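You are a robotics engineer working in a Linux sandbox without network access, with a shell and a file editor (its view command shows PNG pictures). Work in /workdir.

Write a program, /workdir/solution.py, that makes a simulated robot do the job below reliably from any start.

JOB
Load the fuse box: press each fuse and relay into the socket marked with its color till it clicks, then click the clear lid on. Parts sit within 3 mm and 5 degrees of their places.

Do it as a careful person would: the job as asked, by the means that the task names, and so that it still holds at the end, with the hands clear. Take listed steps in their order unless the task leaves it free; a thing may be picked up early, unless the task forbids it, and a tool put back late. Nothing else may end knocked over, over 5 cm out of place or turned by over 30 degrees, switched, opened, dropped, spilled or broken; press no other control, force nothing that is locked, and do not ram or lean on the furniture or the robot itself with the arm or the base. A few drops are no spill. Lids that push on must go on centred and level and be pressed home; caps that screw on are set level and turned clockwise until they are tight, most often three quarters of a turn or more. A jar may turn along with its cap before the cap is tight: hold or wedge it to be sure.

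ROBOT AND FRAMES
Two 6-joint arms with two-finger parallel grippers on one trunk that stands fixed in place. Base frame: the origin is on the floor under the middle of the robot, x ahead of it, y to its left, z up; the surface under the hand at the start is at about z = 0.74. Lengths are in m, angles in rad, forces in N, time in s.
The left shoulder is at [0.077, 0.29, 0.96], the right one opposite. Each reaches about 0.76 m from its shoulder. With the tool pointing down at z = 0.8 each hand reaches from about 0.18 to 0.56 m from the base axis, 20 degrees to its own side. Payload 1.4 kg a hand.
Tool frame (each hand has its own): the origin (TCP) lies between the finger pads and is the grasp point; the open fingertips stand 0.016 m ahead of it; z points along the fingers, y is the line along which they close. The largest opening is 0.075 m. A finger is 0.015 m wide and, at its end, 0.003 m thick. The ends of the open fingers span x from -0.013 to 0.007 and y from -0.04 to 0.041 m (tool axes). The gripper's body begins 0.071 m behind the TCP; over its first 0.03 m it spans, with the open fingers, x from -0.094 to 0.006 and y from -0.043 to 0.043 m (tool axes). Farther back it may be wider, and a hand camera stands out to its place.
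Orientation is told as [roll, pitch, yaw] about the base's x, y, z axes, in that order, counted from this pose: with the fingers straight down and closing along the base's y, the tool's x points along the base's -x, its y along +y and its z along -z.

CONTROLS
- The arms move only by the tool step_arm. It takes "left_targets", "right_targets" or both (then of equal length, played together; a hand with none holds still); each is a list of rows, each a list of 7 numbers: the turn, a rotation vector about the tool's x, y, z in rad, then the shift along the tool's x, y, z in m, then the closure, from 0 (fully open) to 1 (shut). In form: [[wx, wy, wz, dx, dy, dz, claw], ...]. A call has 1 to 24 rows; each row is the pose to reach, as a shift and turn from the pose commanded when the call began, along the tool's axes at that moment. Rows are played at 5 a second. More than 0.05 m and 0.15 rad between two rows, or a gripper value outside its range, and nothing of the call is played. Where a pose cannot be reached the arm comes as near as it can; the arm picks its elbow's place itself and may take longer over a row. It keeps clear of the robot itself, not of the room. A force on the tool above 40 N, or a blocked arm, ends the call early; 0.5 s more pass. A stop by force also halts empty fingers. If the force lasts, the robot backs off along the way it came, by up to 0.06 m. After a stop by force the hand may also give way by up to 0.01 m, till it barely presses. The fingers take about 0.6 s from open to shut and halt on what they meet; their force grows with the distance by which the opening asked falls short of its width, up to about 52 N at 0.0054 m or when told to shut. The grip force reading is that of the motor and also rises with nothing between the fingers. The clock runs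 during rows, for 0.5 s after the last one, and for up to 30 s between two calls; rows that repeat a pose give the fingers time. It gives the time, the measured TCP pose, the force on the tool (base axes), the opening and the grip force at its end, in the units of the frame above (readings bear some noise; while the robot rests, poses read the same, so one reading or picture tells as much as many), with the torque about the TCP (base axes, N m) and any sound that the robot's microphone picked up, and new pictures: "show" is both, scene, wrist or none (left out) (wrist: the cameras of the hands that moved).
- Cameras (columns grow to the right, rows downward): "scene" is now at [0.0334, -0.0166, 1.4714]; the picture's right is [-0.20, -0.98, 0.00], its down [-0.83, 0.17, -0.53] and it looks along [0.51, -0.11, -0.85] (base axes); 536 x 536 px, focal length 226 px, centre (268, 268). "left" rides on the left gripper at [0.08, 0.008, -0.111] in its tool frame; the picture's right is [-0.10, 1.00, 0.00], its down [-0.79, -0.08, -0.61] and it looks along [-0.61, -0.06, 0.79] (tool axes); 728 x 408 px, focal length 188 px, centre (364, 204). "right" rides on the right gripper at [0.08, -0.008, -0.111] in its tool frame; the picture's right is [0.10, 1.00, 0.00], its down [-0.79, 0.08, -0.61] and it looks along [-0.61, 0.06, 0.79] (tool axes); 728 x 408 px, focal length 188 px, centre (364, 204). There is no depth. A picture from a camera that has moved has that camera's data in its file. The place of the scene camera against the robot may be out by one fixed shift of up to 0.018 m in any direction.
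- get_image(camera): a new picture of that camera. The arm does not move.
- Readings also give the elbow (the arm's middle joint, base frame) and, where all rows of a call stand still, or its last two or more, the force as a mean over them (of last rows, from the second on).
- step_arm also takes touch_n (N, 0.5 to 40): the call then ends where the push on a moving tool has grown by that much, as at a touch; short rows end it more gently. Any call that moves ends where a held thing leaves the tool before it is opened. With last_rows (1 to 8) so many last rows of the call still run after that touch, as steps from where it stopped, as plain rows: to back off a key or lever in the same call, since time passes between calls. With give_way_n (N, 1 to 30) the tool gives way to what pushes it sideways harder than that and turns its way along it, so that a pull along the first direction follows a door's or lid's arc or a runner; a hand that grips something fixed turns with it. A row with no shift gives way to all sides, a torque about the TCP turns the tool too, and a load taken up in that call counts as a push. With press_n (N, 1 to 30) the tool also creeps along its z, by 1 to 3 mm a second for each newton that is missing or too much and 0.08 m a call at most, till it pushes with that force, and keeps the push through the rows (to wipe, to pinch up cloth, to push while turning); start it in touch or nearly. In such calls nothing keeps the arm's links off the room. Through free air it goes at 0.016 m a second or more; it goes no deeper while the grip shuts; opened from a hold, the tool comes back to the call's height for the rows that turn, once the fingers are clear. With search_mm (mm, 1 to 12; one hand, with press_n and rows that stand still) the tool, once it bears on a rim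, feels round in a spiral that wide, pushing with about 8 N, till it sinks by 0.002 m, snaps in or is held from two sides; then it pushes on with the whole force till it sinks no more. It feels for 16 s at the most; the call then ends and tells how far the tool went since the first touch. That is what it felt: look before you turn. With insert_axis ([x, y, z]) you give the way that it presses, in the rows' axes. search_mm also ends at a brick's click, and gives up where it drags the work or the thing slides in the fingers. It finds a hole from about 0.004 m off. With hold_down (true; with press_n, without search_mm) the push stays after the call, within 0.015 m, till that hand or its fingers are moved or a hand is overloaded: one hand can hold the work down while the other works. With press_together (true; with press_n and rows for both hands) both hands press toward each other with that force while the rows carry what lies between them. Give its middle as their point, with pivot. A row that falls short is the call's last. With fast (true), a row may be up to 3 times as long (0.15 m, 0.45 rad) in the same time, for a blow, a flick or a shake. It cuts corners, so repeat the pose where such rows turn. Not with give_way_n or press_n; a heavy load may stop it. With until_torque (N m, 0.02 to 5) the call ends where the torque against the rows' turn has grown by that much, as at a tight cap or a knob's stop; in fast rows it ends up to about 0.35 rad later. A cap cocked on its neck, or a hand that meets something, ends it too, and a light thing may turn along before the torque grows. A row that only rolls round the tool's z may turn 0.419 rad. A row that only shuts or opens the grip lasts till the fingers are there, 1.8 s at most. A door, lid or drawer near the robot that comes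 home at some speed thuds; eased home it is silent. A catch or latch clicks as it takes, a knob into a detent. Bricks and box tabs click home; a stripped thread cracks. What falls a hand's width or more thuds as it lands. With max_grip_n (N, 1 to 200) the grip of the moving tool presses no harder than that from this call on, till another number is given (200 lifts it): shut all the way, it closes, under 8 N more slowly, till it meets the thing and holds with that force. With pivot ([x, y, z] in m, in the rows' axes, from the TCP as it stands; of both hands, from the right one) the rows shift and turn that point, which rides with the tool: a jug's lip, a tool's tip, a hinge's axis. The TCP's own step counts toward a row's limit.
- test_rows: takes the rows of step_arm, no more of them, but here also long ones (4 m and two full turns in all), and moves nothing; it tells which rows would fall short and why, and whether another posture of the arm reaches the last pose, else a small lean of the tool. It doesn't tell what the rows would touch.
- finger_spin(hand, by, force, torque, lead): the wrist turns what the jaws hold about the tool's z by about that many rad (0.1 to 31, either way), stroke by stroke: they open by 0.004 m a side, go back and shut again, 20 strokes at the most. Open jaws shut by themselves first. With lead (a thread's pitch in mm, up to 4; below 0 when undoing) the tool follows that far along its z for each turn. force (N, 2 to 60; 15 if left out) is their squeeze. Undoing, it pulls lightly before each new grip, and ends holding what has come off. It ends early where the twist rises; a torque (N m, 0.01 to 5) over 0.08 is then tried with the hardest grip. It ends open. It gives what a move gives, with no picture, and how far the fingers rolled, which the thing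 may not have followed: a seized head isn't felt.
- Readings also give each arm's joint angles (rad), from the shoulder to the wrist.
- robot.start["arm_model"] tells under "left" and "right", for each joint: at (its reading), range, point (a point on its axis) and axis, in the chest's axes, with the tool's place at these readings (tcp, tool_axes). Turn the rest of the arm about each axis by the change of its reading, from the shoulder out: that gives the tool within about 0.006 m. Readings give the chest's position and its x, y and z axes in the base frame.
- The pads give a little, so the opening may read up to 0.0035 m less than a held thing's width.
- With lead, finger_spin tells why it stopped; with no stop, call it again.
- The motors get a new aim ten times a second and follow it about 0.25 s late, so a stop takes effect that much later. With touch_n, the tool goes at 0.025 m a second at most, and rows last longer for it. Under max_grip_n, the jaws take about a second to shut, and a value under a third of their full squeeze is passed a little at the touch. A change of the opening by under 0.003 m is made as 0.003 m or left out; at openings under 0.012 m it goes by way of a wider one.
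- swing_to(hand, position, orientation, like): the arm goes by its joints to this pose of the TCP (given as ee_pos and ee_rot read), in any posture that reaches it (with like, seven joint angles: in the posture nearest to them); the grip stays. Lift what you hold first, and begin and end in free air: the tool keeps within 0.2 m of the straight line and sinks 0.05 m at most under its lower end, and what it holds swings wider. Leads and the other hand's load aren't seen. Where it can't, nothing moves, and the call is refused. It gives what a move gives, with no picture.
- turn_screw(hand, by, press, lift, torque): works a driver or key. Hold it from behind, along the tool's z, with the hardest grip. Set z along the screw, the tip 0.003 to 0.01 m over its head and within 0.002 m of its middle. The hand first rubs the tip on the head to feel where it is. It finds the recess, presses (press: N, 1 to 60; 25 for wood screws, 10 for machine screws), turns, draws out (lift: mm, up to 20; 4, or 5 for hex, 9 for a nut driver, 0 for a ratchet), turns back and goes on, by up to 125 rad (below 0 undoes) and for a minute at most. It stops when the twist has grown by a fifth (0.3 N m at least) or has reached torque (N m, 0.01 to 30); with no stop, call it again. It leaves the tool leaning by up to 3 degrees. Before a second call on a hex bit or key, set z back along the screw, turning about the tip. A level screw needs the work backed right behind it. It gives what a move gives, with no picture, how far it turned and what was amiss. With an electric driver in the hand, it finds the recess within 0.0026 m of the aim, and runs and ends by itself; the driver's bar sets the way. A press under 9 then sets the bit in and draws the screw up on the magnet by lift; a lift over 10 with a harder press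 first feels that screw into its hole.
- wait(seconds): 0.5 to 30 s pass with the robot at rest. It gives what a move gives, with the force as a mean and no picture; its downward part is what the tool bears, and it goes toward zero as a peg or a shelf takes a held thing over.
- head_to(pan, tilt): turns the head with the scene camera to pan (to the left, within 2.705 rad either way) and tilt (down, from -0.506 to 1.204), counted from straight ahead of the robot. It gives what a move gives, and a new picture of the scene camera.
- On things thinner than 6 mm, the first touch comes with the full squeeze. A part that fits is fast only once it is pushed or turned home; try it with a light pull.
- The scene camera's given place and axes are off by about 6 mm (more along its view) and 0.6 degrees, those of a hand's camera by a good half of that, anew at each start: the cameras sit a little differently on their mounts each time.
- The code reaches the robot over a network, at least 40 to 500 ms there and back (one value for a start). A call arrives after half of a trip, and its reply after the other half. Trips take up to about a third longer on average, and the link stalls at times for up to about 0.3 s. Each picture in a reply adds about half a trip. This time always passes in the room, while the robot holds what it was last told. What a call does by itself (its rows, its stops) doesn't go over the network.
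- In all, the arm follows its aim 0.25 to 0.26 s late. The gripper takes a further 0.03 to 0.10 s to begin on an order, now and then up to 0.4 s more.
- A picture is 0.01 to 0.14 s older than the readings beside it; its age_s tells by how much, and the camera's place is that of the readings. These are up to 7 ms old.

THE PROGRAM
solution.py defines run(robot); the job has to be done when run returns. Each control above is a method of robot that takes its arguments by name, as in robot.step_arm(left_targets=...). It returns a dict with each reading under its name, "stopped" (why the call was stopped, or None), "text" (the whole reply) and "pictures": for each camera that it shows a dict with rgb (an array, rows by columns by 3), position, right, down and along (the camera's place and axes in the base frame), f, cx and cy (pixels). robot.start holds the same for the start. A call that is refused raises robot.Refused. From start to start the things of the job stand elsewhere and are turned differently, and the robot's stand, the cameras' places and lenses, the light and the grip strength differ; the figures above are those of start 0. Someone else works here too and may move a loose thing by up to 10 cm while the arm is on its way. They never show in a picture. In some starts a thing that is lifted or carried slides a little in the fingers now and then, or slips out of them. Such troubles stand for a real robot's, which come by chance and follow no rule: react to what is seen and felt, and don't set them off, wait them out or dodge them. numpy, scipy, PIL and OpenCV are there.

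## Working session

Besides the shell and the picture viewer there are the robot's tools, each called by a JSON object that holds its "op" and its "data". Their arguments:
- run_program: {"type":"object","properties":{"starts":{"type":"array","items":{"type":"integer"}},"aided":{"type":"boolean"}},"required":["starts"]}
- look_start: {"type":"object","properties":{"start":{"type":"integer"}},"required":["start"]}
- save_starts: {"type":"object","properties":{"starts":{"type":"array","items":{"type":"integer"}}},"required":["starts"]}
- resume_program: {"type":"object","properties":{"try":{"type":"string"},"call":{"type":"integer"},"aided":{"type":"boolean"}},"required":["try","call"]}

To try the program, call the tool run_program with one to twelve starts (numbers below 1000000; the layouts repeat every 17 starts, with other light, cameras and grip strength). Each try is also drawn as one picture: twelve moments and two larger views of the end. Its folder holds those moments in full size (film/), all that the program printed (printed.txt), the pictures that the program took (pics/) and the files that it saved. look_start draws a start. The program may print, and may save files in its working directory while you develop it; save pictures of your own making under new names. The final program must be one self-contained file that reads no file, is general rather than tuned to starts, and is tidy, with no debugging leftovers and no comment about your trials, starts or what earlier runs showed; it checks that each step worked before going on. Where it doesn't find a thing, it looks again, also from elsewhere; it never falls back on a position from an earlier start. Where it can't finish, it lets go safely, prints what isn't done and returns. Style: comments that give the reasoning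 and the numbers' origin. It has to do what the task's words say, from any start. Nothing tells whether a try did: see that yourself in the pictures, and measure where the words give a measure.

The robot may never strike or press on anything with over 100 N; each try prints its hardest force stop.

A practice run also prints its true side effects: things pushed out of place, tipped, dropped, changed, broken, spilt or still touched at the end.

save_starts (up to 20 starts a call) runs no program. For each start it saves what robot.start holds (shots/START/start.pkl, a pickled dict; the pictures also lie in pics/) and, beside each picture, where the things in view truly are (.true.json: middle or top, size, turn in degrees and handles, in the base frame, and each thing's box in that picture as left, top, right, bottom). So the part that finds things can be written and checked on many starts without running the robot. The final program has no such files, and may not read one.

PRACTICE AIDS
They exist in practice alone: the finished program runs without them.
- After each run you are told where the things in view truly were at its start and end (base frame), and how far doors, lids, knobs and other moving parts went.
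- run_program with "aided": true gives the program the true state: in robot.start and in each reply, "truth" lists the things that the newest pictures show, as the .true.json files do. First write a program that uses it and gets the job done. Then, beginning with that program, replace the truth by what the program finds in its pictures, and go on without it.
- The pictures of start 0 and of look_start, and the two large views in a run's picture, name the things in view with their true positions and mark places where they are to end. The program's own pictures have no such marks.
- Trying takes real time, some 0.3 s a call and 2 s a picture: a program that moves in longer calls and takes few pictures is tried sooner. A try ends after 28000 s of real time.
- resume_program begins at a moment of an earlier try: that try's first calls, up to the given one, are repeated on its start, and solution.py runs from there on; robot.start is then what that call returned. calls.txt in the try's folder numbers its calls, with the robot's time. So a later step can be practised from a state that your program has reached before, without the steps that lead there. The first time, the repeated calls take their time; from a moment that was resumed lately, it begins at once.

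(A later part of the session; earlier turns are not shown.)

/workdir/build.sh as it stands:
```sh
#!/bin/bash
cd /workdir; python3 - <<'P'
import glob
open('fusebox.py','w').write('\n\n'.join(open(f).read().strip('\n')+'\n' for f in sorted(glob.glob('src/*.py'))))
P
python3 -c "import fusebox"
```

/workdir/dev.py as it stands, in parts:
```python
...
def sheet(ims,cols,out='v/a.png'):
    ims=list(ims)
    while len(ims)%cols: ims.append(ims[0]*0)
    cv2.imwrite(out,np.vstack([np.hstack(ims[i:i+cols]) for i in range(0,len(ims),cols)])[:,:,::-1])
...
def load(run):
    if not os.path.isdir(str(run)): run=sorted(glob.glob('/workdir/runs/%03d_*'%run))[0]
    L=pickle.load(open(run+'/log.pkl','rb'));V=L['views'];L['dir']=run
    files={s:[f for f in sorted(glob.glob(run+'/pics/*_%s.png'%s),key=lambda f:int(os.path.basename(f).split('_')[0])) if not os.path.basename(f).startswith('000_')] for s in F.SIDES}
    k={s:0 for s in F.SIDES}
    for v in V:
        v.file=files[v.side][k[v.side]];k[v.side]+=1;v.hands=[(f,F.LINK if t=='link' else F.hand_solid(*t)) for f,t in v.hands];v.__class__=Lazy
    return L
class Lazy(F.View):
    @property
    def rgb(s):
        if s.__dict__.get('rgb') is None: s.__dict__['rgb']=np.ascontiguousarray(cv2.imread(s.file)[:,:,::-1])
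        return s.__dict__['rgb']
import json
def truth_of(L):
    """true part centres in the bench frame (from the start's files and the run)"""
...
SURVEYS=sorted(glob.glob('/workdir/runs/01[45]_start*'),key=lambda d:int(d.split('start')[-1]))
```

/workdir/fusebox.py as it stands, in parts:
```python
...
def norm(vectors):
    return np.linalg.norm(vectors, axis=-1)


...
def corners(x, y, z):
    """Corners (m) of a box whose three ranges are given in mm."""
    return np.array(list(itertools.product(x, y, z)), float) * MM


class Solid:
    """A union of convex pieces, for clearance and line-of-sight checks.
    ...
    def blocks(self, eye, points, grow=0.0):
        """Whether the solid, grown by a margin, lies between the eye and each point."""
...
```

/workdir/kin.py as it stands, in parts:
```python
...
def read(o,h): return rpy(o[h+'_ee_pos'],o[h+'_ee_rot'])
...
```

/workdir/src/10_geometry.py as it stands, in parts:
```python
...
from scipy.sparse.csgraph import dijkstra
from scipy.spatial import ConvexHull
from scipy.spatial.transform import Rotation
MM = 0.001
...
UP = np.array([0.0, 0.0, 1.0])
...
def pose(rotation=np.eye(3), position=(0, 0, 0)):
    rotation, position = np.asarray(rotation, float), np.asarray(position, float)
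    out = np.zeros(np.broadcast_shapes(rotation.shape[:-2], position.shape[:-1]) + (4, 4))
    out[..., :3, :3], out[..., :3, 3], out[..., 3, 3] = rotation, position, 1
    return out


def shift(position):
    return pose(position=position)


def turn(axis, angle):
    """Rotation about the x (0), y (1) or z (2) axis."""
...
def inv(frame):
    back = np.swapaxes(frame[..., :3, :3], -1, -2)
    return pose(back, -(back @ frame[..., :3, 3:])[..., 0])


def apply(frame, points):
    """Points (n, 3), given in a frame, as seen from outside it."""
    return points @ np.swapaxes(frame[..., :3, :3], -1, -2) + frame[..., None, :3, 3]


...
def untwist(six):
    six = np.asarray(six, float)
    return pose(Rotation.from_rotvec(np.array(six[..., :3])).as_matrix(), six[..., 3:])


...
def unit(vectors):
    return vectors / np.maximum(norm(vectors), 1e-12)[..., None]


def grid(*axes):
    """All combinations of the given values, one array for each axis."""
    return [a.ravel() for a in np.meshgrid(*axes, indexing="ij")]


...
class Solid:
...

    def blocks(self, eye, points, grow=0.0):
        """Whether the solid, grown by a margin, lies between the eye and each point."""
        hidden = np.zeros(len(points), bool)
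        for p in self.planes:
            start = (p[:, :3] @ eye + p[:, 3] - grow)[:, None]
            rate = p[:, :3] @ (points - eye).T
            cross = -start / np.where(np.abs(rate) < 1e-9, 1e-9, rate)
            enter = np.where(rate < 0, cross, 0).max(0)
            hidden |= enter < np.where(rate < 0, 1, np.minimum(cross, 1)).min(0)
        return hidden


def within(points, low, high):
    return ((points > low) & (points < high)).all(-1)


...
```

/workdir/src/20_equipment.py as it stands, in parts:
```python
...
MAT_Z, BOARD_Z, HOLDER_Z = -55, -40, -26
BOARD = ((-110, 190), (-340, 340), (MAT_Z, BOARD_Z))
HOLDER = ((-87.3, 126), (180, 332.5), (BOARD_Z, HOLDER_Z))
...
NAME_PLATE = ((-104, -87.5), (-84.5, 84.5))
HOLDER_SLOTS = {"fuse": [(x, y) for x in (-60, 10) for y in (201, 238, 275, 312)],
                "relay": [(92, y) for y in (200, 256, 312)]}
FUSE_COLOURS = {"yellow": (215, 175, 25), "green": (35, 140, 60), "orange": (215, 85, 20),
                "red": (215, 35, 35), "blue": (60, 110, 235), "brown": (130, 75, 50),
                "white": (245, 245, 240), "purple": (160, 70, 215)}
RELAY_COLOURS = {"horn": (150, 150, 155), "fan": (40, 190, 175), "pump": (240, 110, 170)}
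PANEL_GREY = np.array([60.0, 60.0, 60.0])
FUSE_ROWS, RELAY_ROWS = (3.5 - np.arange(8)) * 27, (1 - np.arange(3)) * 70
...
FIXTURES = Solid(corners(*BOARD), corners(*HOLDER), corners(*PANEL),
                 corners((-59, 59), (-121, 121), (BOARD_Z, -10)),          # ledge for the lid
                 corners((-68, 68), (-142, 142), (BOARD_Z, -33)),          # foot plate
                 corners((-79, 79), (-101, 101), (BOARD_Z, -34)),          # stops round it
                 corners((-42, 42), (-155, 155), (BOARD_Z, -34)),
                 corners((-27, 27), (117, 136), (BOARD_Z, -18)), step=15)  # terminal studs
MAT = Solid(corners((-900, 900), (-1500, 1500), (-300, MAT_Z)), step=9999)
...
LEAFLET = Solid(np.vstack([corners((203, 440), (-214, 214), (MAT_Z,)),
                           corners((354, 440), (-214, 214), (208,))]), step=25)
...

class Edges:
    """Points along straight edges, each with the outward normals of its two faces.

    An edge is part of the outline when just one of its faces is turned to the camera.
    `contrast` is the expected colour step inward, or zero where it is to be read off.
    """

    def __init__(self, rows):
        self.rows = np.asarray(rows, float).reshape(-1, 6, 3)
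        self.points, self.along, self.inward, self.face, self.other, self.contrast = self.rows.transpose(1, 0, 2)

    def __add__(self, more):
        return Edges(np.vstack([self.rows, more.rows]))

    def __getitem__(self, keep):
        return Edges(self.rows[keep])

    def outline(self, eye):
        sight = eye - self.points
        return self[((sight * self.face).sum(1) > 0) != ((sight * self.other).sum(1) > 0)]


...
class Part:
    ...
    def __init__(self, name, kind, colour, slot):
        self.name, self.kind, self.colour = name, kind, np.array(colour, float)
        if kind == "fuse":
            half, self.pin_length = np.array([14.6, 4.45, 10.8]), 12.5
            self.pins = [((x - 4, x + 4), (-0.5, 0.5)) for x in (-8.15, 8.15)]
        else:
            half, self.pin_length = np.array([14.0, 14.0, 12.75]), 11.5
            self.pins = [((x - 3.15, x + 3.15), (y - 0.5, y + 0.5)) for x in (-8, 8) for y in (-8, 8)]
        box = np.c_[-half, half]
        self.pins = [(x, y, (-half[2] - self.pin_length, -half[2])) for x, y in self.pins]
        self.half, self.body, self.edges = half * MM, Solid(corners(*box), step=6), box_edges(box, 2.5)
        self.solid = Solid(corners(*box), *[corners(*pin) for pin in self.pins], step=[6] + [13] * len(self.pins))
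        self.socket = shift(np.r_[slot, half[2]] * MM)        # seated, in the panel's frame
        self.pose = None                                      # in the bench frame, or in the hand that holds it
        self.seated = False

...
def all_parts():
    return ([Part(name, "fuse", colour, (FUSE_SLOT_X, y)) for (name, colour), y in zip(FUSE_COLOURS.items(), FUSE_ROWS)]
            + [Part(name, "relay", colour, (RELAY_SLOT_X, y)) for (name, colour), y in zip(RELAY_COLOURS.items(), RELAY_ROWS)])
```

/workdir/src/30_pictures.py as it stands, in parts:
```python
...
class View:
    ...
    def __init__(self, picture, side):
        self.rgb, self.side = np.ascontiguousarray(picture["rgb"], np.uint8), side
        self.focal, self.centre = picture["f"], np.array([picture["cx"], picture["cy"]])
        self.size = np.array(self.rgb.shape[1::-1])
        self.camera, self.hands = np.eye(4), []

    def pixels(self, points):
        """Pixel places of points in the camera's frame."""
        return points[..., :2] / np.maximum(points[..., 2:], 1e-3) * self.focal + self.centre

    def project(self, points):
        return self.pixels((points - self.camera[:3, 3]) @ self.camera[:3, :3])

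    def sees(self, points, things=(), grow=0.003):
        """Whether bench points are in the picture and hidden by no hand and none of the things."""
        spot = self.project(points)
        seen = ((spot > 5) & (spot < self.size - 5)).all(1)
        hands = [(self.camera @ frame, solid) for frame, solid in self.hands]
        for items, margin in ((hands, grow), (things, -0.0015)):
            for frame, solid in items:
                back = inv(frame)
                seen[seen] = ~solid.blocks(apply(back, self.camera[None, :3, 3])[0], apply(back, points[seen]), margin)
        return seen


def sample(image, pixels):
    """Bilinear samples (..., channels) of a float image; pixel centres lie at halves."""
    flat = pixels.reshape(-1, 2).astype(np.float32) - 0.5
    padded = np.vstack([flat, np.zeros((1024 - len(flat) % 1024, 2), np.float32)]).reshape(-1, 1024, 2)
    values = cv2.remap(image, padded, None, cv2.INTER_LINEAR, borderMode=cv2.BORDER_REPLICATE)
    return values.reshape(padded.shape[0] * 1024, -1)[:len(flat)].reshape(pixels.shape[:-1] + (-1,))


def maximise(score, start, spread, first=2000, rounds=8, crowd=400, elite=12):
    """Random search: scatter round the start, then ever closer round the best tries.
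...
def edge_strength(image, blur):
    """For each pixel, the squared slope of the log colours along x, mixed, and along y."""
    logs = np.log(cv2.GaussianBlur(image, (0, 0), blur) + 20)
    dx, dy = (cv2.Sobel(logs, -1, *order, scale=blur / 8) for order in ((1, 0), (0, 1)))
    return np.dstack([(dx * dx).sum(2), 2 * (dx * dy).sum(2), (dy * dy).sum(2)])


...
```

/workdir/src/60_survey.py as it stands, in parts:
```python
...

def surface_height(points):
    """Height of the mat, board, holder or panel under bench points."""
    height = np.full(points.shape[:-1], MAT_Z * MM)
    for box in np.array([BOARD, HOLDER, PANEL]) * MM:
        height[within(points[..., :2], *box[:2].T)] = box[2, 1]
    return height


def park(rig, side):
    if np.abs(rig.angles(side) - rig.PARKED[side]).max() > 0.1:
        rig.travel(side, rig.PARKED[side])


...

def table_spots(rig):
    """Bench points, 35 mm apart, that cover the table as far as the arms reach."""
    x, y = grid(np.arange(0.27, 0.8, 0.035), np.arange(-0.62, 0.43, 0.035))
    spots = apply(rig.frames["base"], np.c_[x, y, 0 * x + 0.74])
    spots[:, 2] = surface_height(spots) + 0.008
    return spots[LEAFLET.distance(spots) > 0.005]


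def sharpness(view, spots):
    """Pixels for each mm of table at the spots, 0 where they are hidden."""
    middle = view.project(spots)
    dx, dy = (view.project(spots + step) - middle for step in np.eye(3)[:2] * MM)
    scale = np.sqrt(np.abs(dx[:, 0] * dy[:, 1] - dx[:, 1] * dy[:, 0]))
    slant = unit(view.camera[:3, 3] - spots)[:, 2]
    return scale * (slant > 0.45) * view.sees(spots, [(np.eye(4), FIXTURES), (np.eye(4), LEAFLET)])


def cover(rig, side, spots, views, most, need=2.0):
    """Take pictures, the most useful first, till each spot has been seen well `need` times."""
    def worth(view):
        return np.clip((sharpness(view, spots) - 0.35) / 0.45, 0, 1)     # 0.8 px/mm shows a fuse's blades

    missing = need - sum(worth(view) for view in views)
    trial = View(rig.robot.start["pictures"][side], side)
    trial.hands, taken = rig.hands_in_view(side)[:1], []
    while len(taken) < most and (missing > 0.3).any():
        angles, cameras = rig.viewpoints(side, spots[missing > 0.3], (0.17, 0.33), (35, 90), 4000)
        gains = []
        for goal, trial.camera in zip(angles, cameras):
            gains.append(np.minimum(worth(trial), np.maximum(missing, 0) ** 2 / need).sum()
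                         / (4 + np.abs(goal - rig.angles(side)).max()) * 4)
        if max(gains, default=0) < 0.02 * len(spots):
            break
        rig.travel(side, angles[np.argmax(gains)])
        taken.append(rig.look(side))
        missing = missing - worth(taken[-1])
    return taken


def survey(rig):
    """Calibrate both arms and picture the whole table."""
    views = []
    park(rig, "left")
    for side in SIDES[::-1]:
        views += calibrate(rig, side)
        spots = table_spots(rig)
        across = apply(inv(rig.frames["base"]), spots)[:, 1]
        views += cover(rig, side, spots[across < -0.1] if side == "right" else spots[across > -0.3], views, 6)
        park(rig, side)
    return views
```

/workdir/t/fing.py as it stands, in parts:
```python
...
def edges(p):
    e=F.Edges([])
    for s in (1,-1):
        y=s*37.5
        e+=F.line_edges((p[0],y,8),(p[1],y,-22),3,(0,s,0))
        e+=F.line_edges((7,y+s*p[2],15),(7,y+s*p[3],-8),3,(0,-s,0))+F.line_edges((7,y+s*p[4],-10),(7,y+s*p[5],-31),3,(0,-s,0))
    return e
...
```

View /workdir/v/a.png

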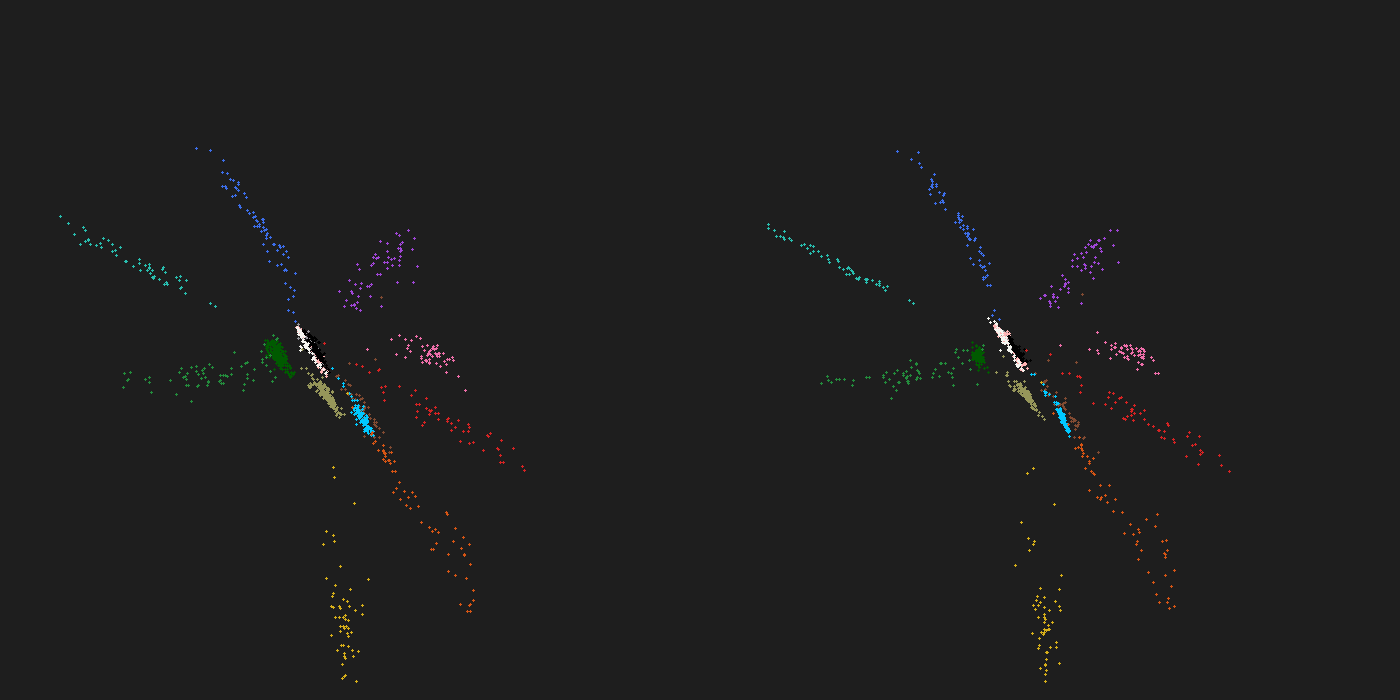

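```bash
cd /workdir; python3 - <<'E'
s=open('src/20_equipment.py').read()
old=s[s.index('FUSE_COLOURS = {'):s.index('PANEL_GREY')]
new='''FUSE_COLOURS = {"yellow": (215, 175, 35), "green": (55, 135, 70), "orange": (215, 90, 35),
                "red": (200, 62, 62), "blue": (70, 105, 205), "brown": (125, 82, 66),
                "white": (240, 240, 240), "purple": (140, 75, 195)}
RELAY_COLOURS = {"horn": (150, 150, 153), "fan": (55, 180, 165), "pump": (235, 118, 158)}
SURFACE_COLOURS = {"mat": (84, 98, 83), "board": (205, 183, 143), "holder": (127, 93, 70)}
'''
s=s.replace(old,new)
s=s.replace('''        self.socket = shift''','''        self.label = LABELS[kind]
        self.socket = shift''') if False else s
open('src/20_equipment.py','w').write(s)
s=open('src/30_pictures.py').read()
s=s.replace('''        self.camera, self.hands = np.eye(4), []
''','''        self.camera, self.hands, self.cast = np.eye(4), [], np.zeros(2)
''')
open('src/30_pictures.py','w').write(s)
E
cat > src/35_parts.py <<'E'
# ---------------------------------------------------------------- finding the parts

def chroma(rgb):
    """Two log colour ratios, which shade and shadow leave nearly alone."""
    red, green, blue = np.moveaxis(np.log(np.asarray(rgb, np.float32) + 12), -1, 0)
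    return np.stack([red - green, blue - (red + green) / 2], -1)


PART_COLOURS = FUSE_COLOURS | RELAY_COLOURS
# Where colours other than the mat's belong. The stops round the panel are as brown as the holder.
BACKDROPS = [(Solid(corners(*BOARD)), SURFACE_COLOURS["board"]),
             (Solid(corners(*HOLDER), corners((-79, 79), (-155, 155), (BOARD_Z, -34))), SURFACE_COLOURS["holder"]),
             (Solid(corners((-68, 68), (-142, 142), (BOARD_Z, 0)), corners(*NAME_PLATE, (BOARD_Z - 1, BOARD_Z))), PANEL_GREY)]
MARKS = Solid(corners((-52, -35.4), (-107, 107), (-1, 0)),
              *[corners((2.7, 50.4), (y - 18.3, y + 18.3), (-1, 0)) for y in RELAY_ROWS])


def colour_shares(view, points):
    """For the pixels at which bench points show, the share that each colour has in explaining them.

    The keys are the parts' names, "backdrop", and "metal" for the nearly colourless pins.
    """
    rgb = sample(cv2.GaussianBlur(view.rgb, (0, 0), 0.6).astype(np.float32), view.project(points))
    seen = chroma(rgb) - view.cast
    # Surfaces keep their chroma to about 0.035; grain adds to that in the dark.
    spread = (0.035 + 0.07 * norm(seen)) ** 2 + (2.5 / (rgb.mean(-1) + 5)) ** 2

    def likeness(colour, palest=1.0, deepest=1.0):
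        full = chroma(colour)
        depth = np.clip(seen @ full / (full @ full + 1e-6), palest, deepest)
        return (1 + ((seen - depth[:, None] * full) ** 2).sum(1) / spread / 6) ** -3

    eye = view.camera[:3, 3]
    beyond = eye + 3 * (points - eye)
    # Gloss and print make a part look paler than it is.
    shares = {name: likeness(colour, 0.55, 1.3) for name, colour in PART_COLOURS.items()}
    shares["metal"] = 0.3 * likeness(SURFACE_COLOURS["holder"], 0, 0.6)
    shares["backdrop"] = 2 * np.max([likeness(SURFACE_COLOURS["mat"], 0.8, 1.2)] + [
        likeness(colour, 0.8, 1.3) * solid.blocks(eye, beyond, 0.002) for solid, colour in BACKDROPS], 0)
    # White and grey differ in brightness alone, so they count once.
    total = sum(shares.values()) - shares["white"] + 0.01
    sure = ~MARKS.blocks(eye, beyond, 0.001) & ~LEAFLET.blocks(eye, beyond) | MAT.blocks(eye, points + 1.0 * (points - eye)) & False
    return {name: share / total for name, share in shares.items()}, sure
E

```

```text
(no output)
```

```bash
cd /workdir; python3 - <<'E'
s=open('src/10_geometry.py').read()
old=s[s.index('    def blocks('):s.index('def within(')]
new='''    def entry(self, eye, points, grow=0.0):
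        """How far along the way from the eye to each point the solid, grown by a margin, is met; or inf."""
        first, rays = np.full(len(points), np.inf), (points - eye).T.astype(np.float32)
        for p in self.planes:
            start = (p[:, :3] @ eye + p[:, 3] - grow).astype(np.float32)[:, None]
            rate = p[:, :3] @ rays
            cross = -start / np.where(np.abs(rate) < 1e-9, 1e-9, rate)
            enter = np.where(rate < 0, cross, 0).max(0)
            first = np.where(enter < np.where(rate < 0, np.inf, cross).min(0), np.minimum(enter, first), first)
        return first


def entries(eye, points, things, grow=0.0):
    """The first entry into any of some (pose, solid) things, as for a single solid."""
    first = np.full(len(points), np.inf)
    rays = unit(points - eye)
    for frame, solid in things:
        middle, back = apply(frame, solid.box).mean(0) - eye, inv(frame)
        near = np.flatnonzero(middle @ middle - (rays @ middle) ** 2 < (norm(solid.high - solid.low) / 2 + 0.005) ** 2)
        if len(near):
            first[near] = np.minimum(first[near], solid.entry(apply(back, eye[None])[0], apply(back, points[near]), grow))
    return first


'''
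s=s.replace(old,new)
open('src/10_geometry.py','w').write(s)
s=open('src/30_pictures.py').read()
old=s[s.index('        for items, margin in'):s.index('def sample(')]
new='''        for items, margin in ((hands, grow), (things, -0.0015)):
            seen[seen] = entries(self.camera[:3, 3], points[seen], items, margin) > 1
        return seen


'''
s=s.replace(old,new)
open('src/30_pictures.py','w').write(s)

s=open('src/60_survey.py').read()
a=s[s.index('def surface_height'):s.index('def park')];s=s.replace(a,'')
b=s[s.index('def sharpness'):s.index('def cover')];s=s.replace(b,'')
open('src/60_survey.py','w').write(s)
s=open('src/20_equipment.py').read()
s=s.replace('class Edges:',a+'class Edges:')
s=s.replace('''        if kind == "fuse":
            half, self.pin_length''','''        if kind == "fuse":
            print_zones = [((-7, 7), (y, y), (-4.5, 4.5)) for y in (-4.45, 4.45)]
            half, self.pin_length''').replace('''        else:
            half, self.pin_length''','''        else:
            print_zones = [((-2.2, 2.2), (-10, 10), (12.75, 12.75))]          # its name runs across the slots
            half, self.pin_length''')
s=s.replace('''        self.socket = shift''','''        self.print_zones = [corners(*zone) for zone in print_zones]
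        # The turns that leave the bare body looking the same, or within 2.5 mm of it.
        self.lookalikes = (np.array([np.eye(4), turn(0, np.pi)]) if kind == "fuse" else
                           np.array([tip @ roll for tip in (*turn(0, np.arange(4) * np.pi / 2), *turn(1, [-np.pi / 2, np.pi / 2]))
                                     for roll in turn(2, [0, np.pi / 2])]))
        self.socket = shift''')
open('src/20_equipment.py','w').write(s)
E
cat > src/35_parts.py <<'E'
# ---------------------------------------------------------------- finding the parts

def chroma(rgb):
    """Two log colour ratios, which shade and shadow leave nearly alone."""
    red, green, blue = np.moveaxis(np.log(np.asarray(rgb, np.float32) + 12), -1, 0)
    return np.stack([red - green, blue - (red + green) / 2], -1)


def backdrops():
    """Where colours other than the mat's belong. The stops round the panel are as brown as the holder."""
    marks = [(corners((-52, -35.4), (y - 12, y + 12), (-1, 0)), colour) for y, colour in zip(FUSE_ROWS, FUSE_COLOURS.values())]
    marks += [(corners((2.7, 50.4), (y - 18, y + 18), (-1, 0)), colour) for y, colour in zip(RELAY_ROWS, RELAY_COLOURS.values())]
    return [(Solid(piece, step=999), colour) for piece, colour in marks + [
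        (corners(*BOARD), SURFACE_COLOURS["board"]), (corners(*HOLDER), SURFACE_COLOURS["holder"]),
        (corners((-79, 79), (-155, 155), (BOARD_Z, -34)), SURFACE_COLOURS["holder"]),
        (corners((-68, 68), (-142, 142), (BOARD_Z, 0)), PANEL_GREY),
        (corners(*NAME_PLATE, (BOARD_Z - 1, BOARD_Z)), PANEL_GREY)]] + [(LEAFLET, PANEL_GREY)]


BACKDROPS = backdrops()


def colour_shares(view, points):
    """The share that each colour has in explaining the pixels at which bench points show.

    The keys are the parts' names, "backdrop", and "metal" for the nearly colourless pins.
    """
    rgb = sample(view.smooth, view.project(points))
    seen, eye = chroma(rgb) - view.cast.astype(np.float32), view.camera[:3, 3]
    # Surfaces keep their chroma to about 0.035; grain adds to that in the dark.
    spread = (0.035 + 0.07 * norm(seen)) ** 2 + (2.5 / (rgb.mean(-1) + 5)) ** 2

    def likeness(colour, palest, deepest):
        full = chroma(colour)
        depth = np.clip(seen @ full / (full @ full + 1e-6), palest, deepest)
        return (1 + ((seen - depth[:, None] * full) ** 2).sum(1) / spread / 6) ** -3

    backdrop = likeness(SURFACE_COLOURS["mat"], 0.8, 1.2)
    hands = [([(view.camera @ frame, solid) for frame, solid in view.hands], PANEL_GREY)]
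    for things, colour in [([(np.eye(4), solid)], colour) for solid, colour in BACKDROPS] + hands:
        there = np.isfinite(entries(eye, points, things, 0.002))
        if there.any():
            backdrop = np.maximum(backdrop, there * likeness(colour, 0.7, 1.3))
    # Gloss and print make a part look paler than it is.
    shares = {name: likeness(colour, 0.6, 1.4) for name, colour in (FUSE_COLOURS | RELAY_COLOURS).items()}
    shares.update(backdrop=1.2 * backdrop, metal=0.2 * likeness(SURFACE_COLOURS["holder"], 0, 0.6))
    total = sum(shares.values()) - shares["white"] + 0.01           # white and grey are one chroma
    return {name: share / total for name, share in shares.items()}


def sharpness(view, spots):
    """Pixels for each mm of table at the spots, 0 where they are hidden."""
    middle = view.project(spots)
    dx, dy = (view.project(spots + step) - middle for step in np.eye(3)[:2] * MM)
    scale = np.sqrt(np.abs(dx[:, 0] * dy[:, 1] - dx[:, 1] * dy[:, 0]))
    slant = unit(view.camera[:3, 3] - spots)[:, 2]
    return scale * (slant > 0.45) * view.sees(spots, [(np.eye(4), FIXTURES), (np.eye(4), LEAFLET)])


class Sighting:
    """A picture's surroundings of a part, redrawn as if the camera had looked straight at it."""

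    SIZE, STEP = 96, 0.8 * MM
    # The outline of a box that is seen from its (+, +, +) side.
    HEXAGON = np.array([(1, 1, -1, 1), (-1, 1, -1, 1), (-1, 1, 1, 1), (-1, -1, 1, 1), (1, -1, 1, 1), (1, -1, -1, 1)])
    RING = np.linspace(HEXAGON, np.roll(HEXAGON, -1, 0), 6, endpoint=False, axis=1).reshape(-1, 4)

    def __init__(self, view, part, rough, things):
        self.part, self.eye, centre, square = part, view.camera[:3, 3], rough[:3, 3], (self.SIZE, self.SIZE)
        ahead, distance = unit(centre - self.eye), norm(centre - self.eye)
        right = unit(np.cross(view.camera[:3, 1], ahead))
        axes, focal = np.c_[right, np.cross(ahead, right), ahead], distance / self.STEP
        self.lens = np.array([[focal, 0, self.SIZE / 2], [0, focal, self.SIZE / 2], [0, 0, 1]]) @ inv(pose(axes, self.eye))[:3]
        v, u = grid(*[np.arange(self.SIZE) + 0.5 - self.SIZE / 2] * 2)
        rays = np.c_[u * self.STEP, v * self.STEP, 0 * u + distance] @ axes.T
        # A pixel tells nothing if something lies in front of where the part would be.
        level = np.where(rays[:, 2] * ahead[2] > 0, ahead[2] * distance / (rays[:, 2] + 1e-12), 1)
        depth = np.minimum(np.clip(level, 0.85, 1), entries(self.eye, self.eye + rays, [(rough, part.body)]))
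        points = self.eye + rays * depth[:, None]
        self.seen = view.sees(points, things, 0.0007).reshape(square)
        self.rgb = sample(view.smooth, view.project(points)).reshape(*square, 3)
        self.shares = {name: share.reshape(square) for name, share in colour_shares(view, points).items()}
        evidence = ((2 * self.shares[part.name] - 1) * self.seen).astype(np.float32)
        evidence -= 0.6 * cv2.GaussianBlur(evidence, (0, 0), 7)          # a part's colour ends at its outline
        self.edges = edge_strength(self.rgb, 1.2) * self.seen[..., None]
        self.layers = np.dstack([np.cumsum(evidence, 1) - evidence / 2, self.edges]).astype(np.float32)
        self.weight = min(view.focal * MM / ((centre - self.eye) @ view.camera[:3, 2]), 1.5) ** 1.5

    def pixels(self, points):
        spot = points @ self.lens[:, :3].T + self.lens[:, 3]
        return spot[..., :2] / spot[..., 2:]

    def rate(self, poses):
        """Colour evidence inside the body's outline (summed along it, by Green's theorem) plus edges on it."""
        signs = np.where(np.einsum("nji,nj->ni", poses[:, :3, :3], self.eye - poses[:, :3, 3]) < 0, -1, 1)
        lenses = self.lens @ poses * np.c_[signs * self.part.half, np.ones(len(poses))][:, None]
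        ring = (lenses.reshape(-1, 4) @ self.RING.T).reshape(len(poses), 3, -1).astype(np.float32)
        ring = (ring[:, :2] / ring[:, 2:]).transpose(0, 2, 1)
        step = np.roll(ring, -1, 1) - ring
        values, (du, dv) = sample(self.layers, ring + step / 2), np.moveaxis(step, -1, 0)
        length = np.hypot(du, dv) + 1e-6
        slope = np.sqrt(np.maximum(values[..., 1] * dv * dv - values[..., 2] * du * dv + values[..., 3] * du * du, 0)) / length
        inside = -signs.prod(1) * (values[..., 0] * dv).sum(1)
        return self.weight * (inside + 2.5 * (length * np.tanh(slope / 0.2)).sum(1))

    def worth(self, at):
        """About what `rate` gives for a clear picture of the part at this pose."""
        return self.weight * (self.covered(apply(at, self.part.body.box)) & self.seen).sum() * 1.3

    def covered(self, points):
        mask = np.zeros(self.seen.shape, np.uint8)
        cv2.fillConvexPoly(mask, cv2.convexHull((16 * self.pixels(points) - 8).astype(np.int32)), 1, shift=4)
        return mask > 0

    def detail(self, at):
        """Evidence for pins and print where a pose puts them; it tells the head from the foot."""
        part, eye = self.part, apply(inv(at), self.eye[None])[0]
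        body, pins = self.covered(apply(at, part.body.box)), np.zeros(self.seen.shape, bool)
        for pin in part.pins:
            pins |= self.covered(apply(at, corners(*pin)))
        if eye[2] > -part.half[2]:
            pins &= ~body
        for zone in part.print_zones:
            normal = np.sign(zone.mean(0).round(6))
            if unit(eye - zone.mean(0)) @ normal > 0.3:
                pins |= self.covered(apply(at, zone))
        busy = np.tanh(np.sqrt(self.edges[..., 0] + self.edges[..., 2]) / 0.2)
        rim = ndimage.binary_dilation(body, iterations=2) & ~ndimage.binary_erosion(body, iterations=2)
        colourless = self.shares["metal"] + self.shares["white"]
        signs = busy - 0.45 + np.where(body, 0, colourless - 0.3 * self.shares["backdrop"])
        return self.weight * signs[pins & self.seen & ~rim].sum()


def sightings(part, rough, views, things, most=7):
    """The part's surroundings in the pictures that show it best."""
    probes = rough[:3, 3] + corners((-8, 8), (-8, 8), (3,))
    scales = np.array([view.sees(probes, things).mean() / max(apply(inv(view.camera), probes)[0, 2], 0.1)
                       / norm(view.camera[:3, 3] - probes[0]) for view in views])
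    return [Sighting(views[i], part, rough, things) for i in np.argsort(-scales)[:most] if scales[i] > 0]


def best_pose(seen, start, spread, **options):
    """The best pose within a spread (turns about, then shifts along the bench's axes) and its rating."""
    def placed(steps):
        moved = untwist(steps)
        return pose(moved[..., :3, :3] @ start[:3, :3], start[:3, 3] + moved[..., :3, 3])

    steps, value = maximise(lambda tries: sum(one.rate(placed(tries)) for one in seen), np.zeros(6), np.diag(spread), **options)
    return placed(steps), value


def lay(part, at):
    """A pose squared up and set down on the surface under it; a part may also stand in a slot."""
    axis = np.abs(at[2, :3]).argmax()
    up = at[:3, axis] * np.sign(at[2, axis])
    level = untwist(np.r_[unit(np.cross(up, UP)) * np.arccos(min(up[2], 1)), 0, 0, 0]) @ pose(at[:3, :3])
    return shift([*at[:2, 3], surface_height(at[None, :3, 3])[0] + part.half[axis]]) @ level


def fit_part(part, place, views, things):
    """How a part lies at about this place: its pose, how well that fits (0 to 1) and how sure its direction is."""
    seen = sightings(part, shift(place), views, things)
    if not seen:
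        return shift(place), 0.0, 0.0
    tries = [best_pose(seen, lay(part, shift(place) @ tipped), (0, 0, 1.0, 0.005, 0.005, 0), first=500, rounds=6, crowd=80, elite=7)
             for tipped in ([turn(0, np.pi / 2), np.eye(4), turn(1, np.pi / 2)] if part.kind == "fuse" else [turn(0, np.pi / 2)])]
    # A part may lean on an edge or on another part, but that has to fit clearly better.
    for start, _ in sorted(tries, key=lambda item: -item[1])[:2]:
        leaning, value = best_pose(seen, start, (0.25, 0.25, 0.2, 0.003, 0.003, 0.004), first=700, crowd=150)
        tries += [(leaning, value - 0.05 * abs(value)),
                  best_pose(seen, lay(part, leaning), (0, 0, 0.1, 0.002, 0.002, 0), first=100, rounds=4, crowd=60, elite=5)]
    at, value = max(tries, key=lambda item: item[1])
    seen = sightings(part, at, views, things)
    worth = sum(one.worth(at) for one in seen) + 300
    at, margin = orient(part, at, seen)
    return at, sum(one.rate(at[None])[0] for one in seen) / worth, margin


def orient(part, at, seen):
    """Of the poses that look alike, the one that shows pins and print where they are, and its lead."""
    options = at @ part.lookalikes
    scores = np.array([sum(one.detail(option) for one in seen) for option in options])
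    tips = apply(options, np.array([[0, 0, -part.half[2] - part.pin_length * MM]]))[:, 0]
    slots = np.array(HOLDER_SLOTS[part.kind] + [part.socket[:2, 3] / MM]) * MM
    slotted = (norm(tips[:, None, :2] - slots).min(1) < 0.004) & (np.abs(options[:, 0, 0]) > 0.9) & (options[:, 2, 2] > 0.9)
    scores[(tips[:, 2] < surface_height(tips) - 0.005) & ~slotted] = -1e4
    scores[slotted] += 60
    best = scores.argmax()
    return options[best], scores[best] - scores[options[:, :3, 2] @ options[best, :3, 2] < 0.5].max()


def candidates(parts, views, spots, things):
    """For each part, the few places among the spots at which its colour shows in most pictures."""
    sums, weights = np.zeros((len(parts), len(spots))), np.full(len(spots), 0.3)
    for view in views:
        weight = np.minimum(sharpness(view, spots), 1) ** 2
        near = np.flatnonzero(weight > 0.05)
        near = near[view.sees(spots[near], things)]
        if len(near):
            shares = colour_shares(view, spots[near])
            sums[:, near] += weight[near] * np.array([shares[part.name] for part in parts])
            weights[near] += weight[near]
    tree, places = KDTree(spots[:, :2]), []
    _, around = tree.query(spots[:, :2], 21)
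    for part, share in zip(parts, (sums / weights)[:, around].mean(2)):
        slots = np.array([(x, y, HOLDER_Z + 6) for x, y in HOLDER_SLOTS[part.kind]]) * MM
        gaps, nearest = tree.query(slots[:, :2])
        places.append(list(slots[(gaps < 0.01) & (share[nearest] > 0.15)]))
        share = share * np.where(np.abs(spots[:, 2] - (HOLDER_Z + 6) * MM) < 0.001, 0.5, 1)
        enough = max(0.5 * share.max(), 0.08)
        for _ in range(3):
            if share.max() > enough:
                places[-1].append(spots[share.argmax()])
                share = share * (norm(spots[:, :2] - places[-1][-1][:2]) > 0.03)
    return places
E
sed -i 's/from scipy.spatial import ConvexHull/from scipy.spatial import ConvexHull, KDTree/' src/10_geometry.py
python3 - <<'E'
s=open('/workdir/src/30_pictures.py').read()
s=s.replace('''    def pixels(self, points):
        """Pixel places''','''    @property
    def smooth(self):
        return cv2.GaussianBlur(self.rgb, (0, 0), 0.6).astype(np.float32)

    def pixels(self, points):
        """Pixel places''')
open('/workdir/src/30_pictures.py','w').write(s)
s=open('/workdir/src/60_survey.py').read()
s=s.replace('''def table_spots(rig):
    """Bench points, 35 mm apart, that cover the table as far as the arms reach."""
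    x, y = grid(np.arange(0.27, 0.8, 0.035), np.arange(-0.62, 0.43, 0.035))''','''def table_spots(rig, step=0.035):
    """Bench points that cover the table as far as the arms reach, at the height of a lying fuse."""
    x, y = grid(np.arange(0.27, 0.8, step), np.arange(-0.62, 0.43, step))''').replace("surface_height(spots) + 0.008","surface_height(spots) + 0.006")
s=s.replace('''def survey(rig):''','''def colour_cast(views, spots):
    """A camera's colour cast, from the mat in its pictures."""
    mat = spots[spots[:, 2] < BOARD_Z * MM]
    colours = np.vstack([sample(view.smooth, view.project(mat))[sharpness(view, mat) > 0.4] for view in views])
    return np.median(chroma(colours), 0) - chroma(SURFACE_COLOURS["mat"])


def survey(rig):''')
open('/workdir/src/60_survey.py','w').write(s)
E
./build.sh
cat > t/det.py <<'E'
from dev import *
import time
class Rg: pass
def setup(d):
    L=load(d);V=L['views'];rig=Rg();rig.frames=V[-1].frames
    for s in F.SIDES:
        vs=[v for v in V if v.side==s]
        for v in vs: v.cast=np.zeros(2)
        c=F.colour_cast(vs,F.table_spots(rig))
        for v in vs: v.cast=c
    return L,V,rig,truth_of(L)
def overlay(s,at,part,z=1.4):
    im=cv2.resize(np.clip(s.rgb*(.5+.5*s.seen[...,None])*1.2,0,255).astype(np.uint8),None,fx=z,fy=z,interpolation=cv2.INTER_CUBIC)
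    for b,col in [(part.body.box,(255,255,255))]+[(F.corners(*p),(255,255,0)) for p in part.pins]:
        cv2.polylines(im,[cv2.convexHull((16*(s.pixels(F.apply(at,b))*z-.5)).astype(np.int32))],True,col,1,cv2.LINE_AA,4)
    return im
if __name__=='__main__':
  ims=[]
  for d in SURVEYS:
    n=int(d.split('start')[-1])
    if len(sys.argv)>1 and str(n) not in sys.argv[1:]: continue
    L,V,rig,T=setup(d);t0=time.time();parts=F.all_parts()[::-1];fixed=[(np.eye(4),F.FIXTURES),(np.eye(4),F.LEAFLET)]
    C=F.candidates(parts,V,F.table_spots(rig,.005),[]);t1=time.time();out=[]
    for p,places in zip(parts,C):
        things=fixed+[(q.pose,q.body) for q in parts if q.pose is not None]
        R=sorted([F.fit_part(p,c,V,things) for c in places],key=lambda r:-r[1])
        if not R: out.append('%s NONE'%p.name);continue
        p.pose,q,m=R[0];t=T.get(str(p))
        e=F.apply(p.pose,np.array([[0,0,-p.pin_length/2e3]]))[0]-t['c'] if t else np.zeros(3)
        out.append('%s %d q%.2f/%.2f m%d e%.0f%s'%(p.name[:3],len(R),q,R[1][1] if len(R)>1 else 0,min(m,999),F.norm(e)*1e3,'***' if F.norm(e)>.003 else ''))
        if F.norm(e)>.003: ims+=([overlay(s,p.pose,p) for s in F.sightings(p,p.pose,V,things)]+[np.zeros((134,134,3),np.uint8)]*7)[:5]
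    print(n,'%.0f %.0fs'%(t1-t0,time.time()-t1),' | '.join(out),flush=True)
  if ims: sheet(ims[:80],10)
E
./py t/det.py 0 4
```

```text
0 1 18s pum 1 q0.29/0.00 m163 e3*** | fan 1 q0.27/0.00 m37 e3 | hor 3 q0.30/0.00 m6 e9*** | pur 1 q0.44/0.00 m210 e4*** | whi 3 q0.23/0.20 m999 e573*** | bro 11 q0.10/0.10 m161 e147*** | blu 1 q0.52/0.00 m999 e2 | red 1 q0.57/0.00 m543 e1 | ora 1 q0.45/0.00 m185 e4*** | gre 1 q0.40/0.00 m708 e3 | yel 1 q0.55/0.00 m445 e4***
4 1 17s pum 1 q0.35/0.00 m52 e7*** | fan 1 q0.28/0.00 m73 e9*** | hor 3 q0.26/0.25 m35 e6*** | pur 4 q0.42/0.42 m84 e2 | whi 3 q0.41/0.21 m567 e1 | bro 9 q0.28/0.08 m384 e5*** | blu 1 q0.45/0.00 m826 e1 | red 1 q0.39/0.00 m620 e2 | ora 1 q0.40/0.00 m190 e1 | gre 1 q0.30/0.00 m695 e1 | yel 3 q0.63/0.63 m15 e12***
```

View /workdir/v/a.png

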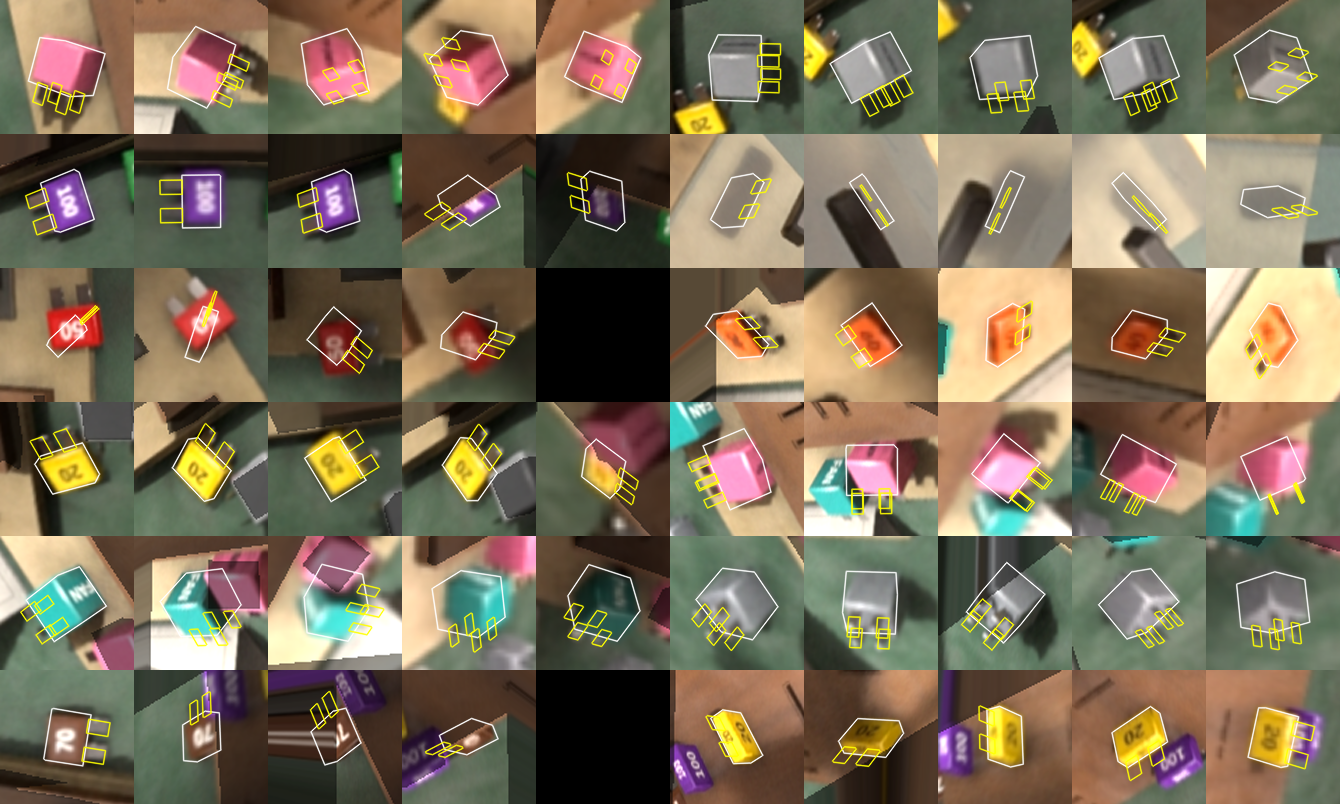

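```bash
cd /workdir; cat > t/ev.py <<'E'
from det import *
ims=[]
for a in sys.argv[1:]:
    n,names=a.split(':');d=[d for d in SURVEYS if d.endswith('start'+n)][0]
    L,V,rig,T=setup(d);fixed=[(np.eye(4),F.FIXTURES),(np.eye(4),F.LEAFLET)]
    for p in F.all_parts():
        if p.name[:3] in names.split(','):
            S=F.sightings(p,F.shift(T[str(p)]['c']),V,fixed,4)
            for s in S:
                ims.append(np.clip(s.rgb*(.5+.5*s.seen[...,None])*1.2,0,255).astype(np.uint8))
                ims.append((np.dstack([s.shares[p.name],s.shares['backdrop']*.6,s.shares['metal']+s.shares['white']*(p.name not in('white','horn'))])*255).astype(np.uint8))
                ims.append((np.tanh(np.sqrt(s.edges[...,0]+s.edges[...,2])/.2)[...,None]*[255,255,255]).astype(np.uint8))
            ims+=[ims[0]*0]*(3*(4-len(S)))
sheet(ims,12)
E
./py t/ev.py 0:whi,bro,pur,ora,hor,pum 4:fan,bro,gre,pum
```

```text
(no output)
```

View /workdir/v/a.png

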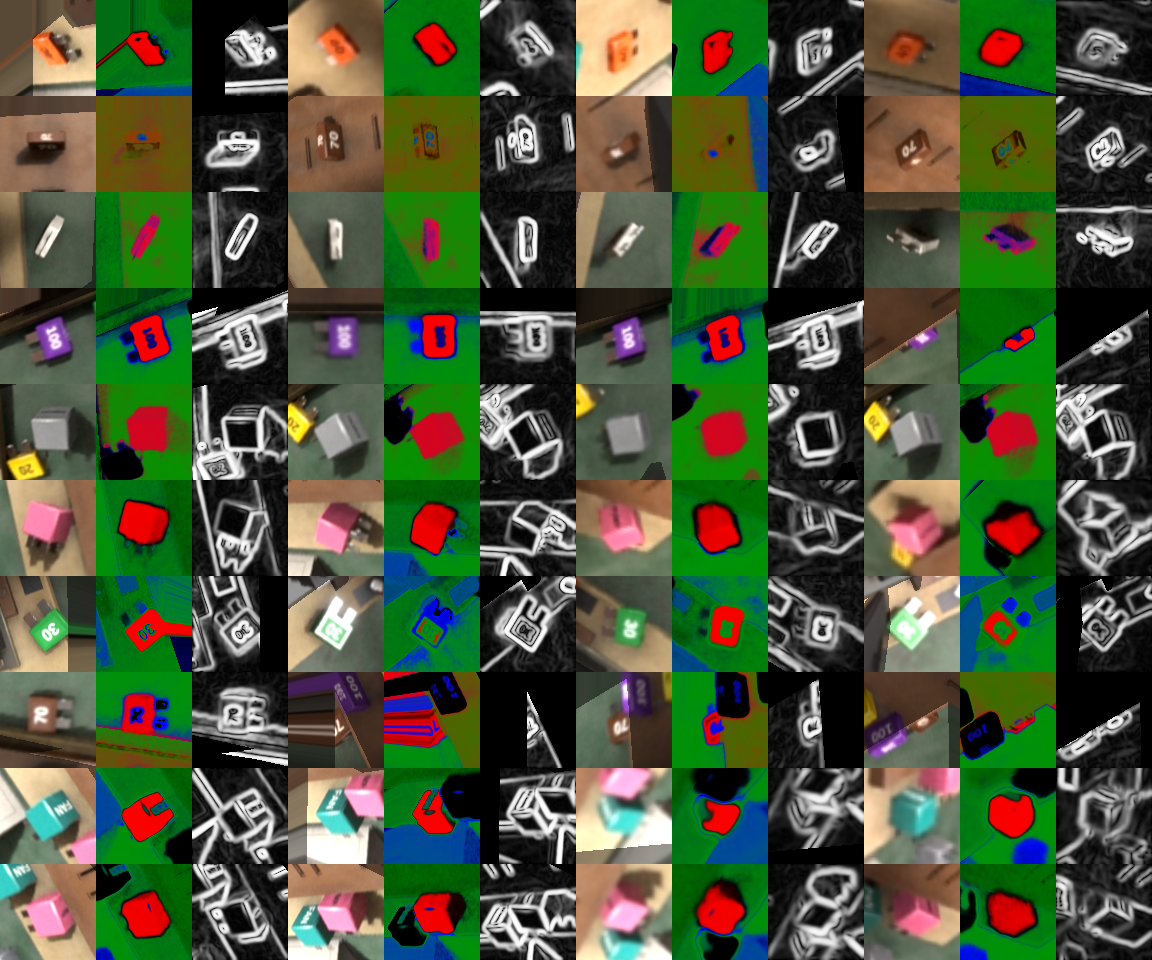

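```bash
cd /workdir; cat > t/ev2.py <<'E'
from det import *
d=[d for d in SURVEYS if d.endswith('start0')][0]
L,V,rig,T=setup(d);fixed=[(np.eye(4),F.FIXTURES),(np.eye(4),F.LEAFLET)]
for p in F.all_parts():
    if p.name in('pump','yellow','horn'):
        at,q,m=F.fit_part(p,T[str(p)]['c'],V,fixed);print(p,at[:3,3]*1e3,at[:3,2]*100,T[str(p)]['c']*1e3)
        for s in F.sightings(p,at,V,fixed):
            mask=s.covered(F.apply(at,p.body.box));e=np.diff(s.layers[...,0],axis=1,prepend=0)
            a,v=F.best_pose([s],at,(0,0,0,.003,.003,0))
            print('  w%.2f rate %.0f area %d sum %.0f'%(s.weight,s.rate(at[None])[0]/s.weight,mask.sum(),e[mask].sum()),(a[:3,3]-at[:3,3])*1e3,round(v/s.weight))
E
./py t/ev2.py
```

```text
yellow fuse [135.4 364.  -50.5] [91.2 41.  -0. ] [127. 358. -51.]
  w0.72 rate 976 area 1131 sum 686 [-0.2  1.7  0. ] 1018
  w0.72 rate 974 area 1142 sum 681 [-0.4  0.7  0. ] 987
  w0.55 rate 782 area 1144 sum 555 [-1.2 -2.6  0. ] 968
  w0.57 rate 847 area 1097 sum 623 [ 1.3 -0.9  0. ] 890
  w0.20 rate 249 area 886 sum 146 [-1.1  1.6  0. ] 267
  w0.34 rate 387 area 1002 sum 257 [-0.1 -1.4  0. ] 405
  w0.20 rate 239 area 999 sum 119 [-2.  -0.6  0. ] 247
horn relay [ 89.2 392.7 -43. ] [-99.9  -4.6   1.7] [ 92. 390. -41.]
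  w0.92 rate 886 area 1770 sum 551 [-0.2  0.7  0. ] 902
  w0.71 rate 910 area 1738 sum 626 [ 0.4 -0.2  0. ] 915
  w0.53 rate 752 area 1834 sum 573 [-0.4 -1.9  0. ] 800
  w0.58 rate 757 area 1873 sum 558 [ 1.4 -0.5  0. ] 797
  w0.41 rate 698 area 1990 sum 477 [0.4 0.6 0. ] 700
  w0.25 rate 272 area 1722 sum 172 [0.4 3.6 0. ] 288
  w0.19 rate 204 area 1591 sum 109 [-4.1 12.5  0. ] 286
pump relay [149.8 276.6 -26. ] [-52.9 -84.9   0. ] [151. 280. -26.]
  w0.77 rate 965 area 1742 sum 709 [-0.4 -0.6  0. ] 982
  w0.80 rate 629 area 1859 sum 431 [1.1 4.8 0. ] 851
  w0.33 rate 694 area 1925 sum 471 [0.7 0.1 0. ] 702
  w0.26 rate 531 area 2079 sum 246 [-0.7 -0.1  0. ] 546
  w0.27 rate 728 area 1735 sum 497 [0.8 2.6 0. ] 759
  w0.25 rate 722 area 1816 sum 528 [1.1 2.  0. ] 740
```

```bash
cd /workdir; cat > t/lid1.py <<'E'
from dev import *
ims=[]
for n in sys.argv[1:]:
    d=[d for d in SURVEYS if d.endswith('start'+n)][0];L=load(d);T=truth_of(L);t=T['fuse box lid'];c=t['c'];print(t)
    P=F.shift(c)@F.turn(2,t['yaw']*F.DEG);V=L['views'];pr=F.apply(P,F.corners((-110,0,110),(-50,0,50),(0,)))
    sc=[F.sharpness(v,pr).mean() for v in V]
    for i in np.argsort(sc)[::-1][:3]:
        v=V[i];eye=v.camera[:3,3];a=F.unit(c-eye);r=F.unit(np.cross(a,[0,0,1]));dn=np.cross(a,r)
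        y,x=F.grid(np.linspace(-.125,.125,330),np.linspace(-.165,.165,440));Q=c+x[:,None]*r+y[:,None]*dn
        im=F.sample(v.rgb.astype(np.float32),v.project(Q)).reshape(330,440,3);im=np.clip(im*1.2,0,255).astype(np.uint8)
        for q in F.apply(P,F.corners((-121,121),(-59,59),(-31,))):
            w=(q-eye)*((c-eye)@a)/((q-eye)@a)+eye-c;cv2.circle(im,(int(220+w@r/.33*440),int(165+w@dn/.33*440)),2,(255,0,0),-1)
        ims.append(im)
sheet(ims,3)
E
./py t/lid1.py 0 8 13
```

```text
{'name': 'fuse box lid', 'centre': [0.516, -0.486, 0.786], 'size': [0.242, 0.118, 0.062], 'yaw': 109.0, 'tilt': 0, 'foot_top_z': [0.755, 0.817], 'c': array([ 0. , -0.3, -0. ])}
{'name': 'fuse box lid', 'centre': [0.485, -0.51, 0.78], 'size': [0.242, 0.118, 0.062], 'yaw': 155.0, 'tilt': 9, 'foot_top_z': [0.74, 0.819], 'c': array([-0. , -0.3, -0. ])}
{'name': 'fuse box lid', 'centre': [0.523, -0.492, 0.786], 'size': [0.242, 0.118, 0.062], 'yaw': -2.0, 'tilt': 0, 'foot_top_z': [0.755, 0.817], 'c': array([ 0. , -0.3, -0. ])}
```

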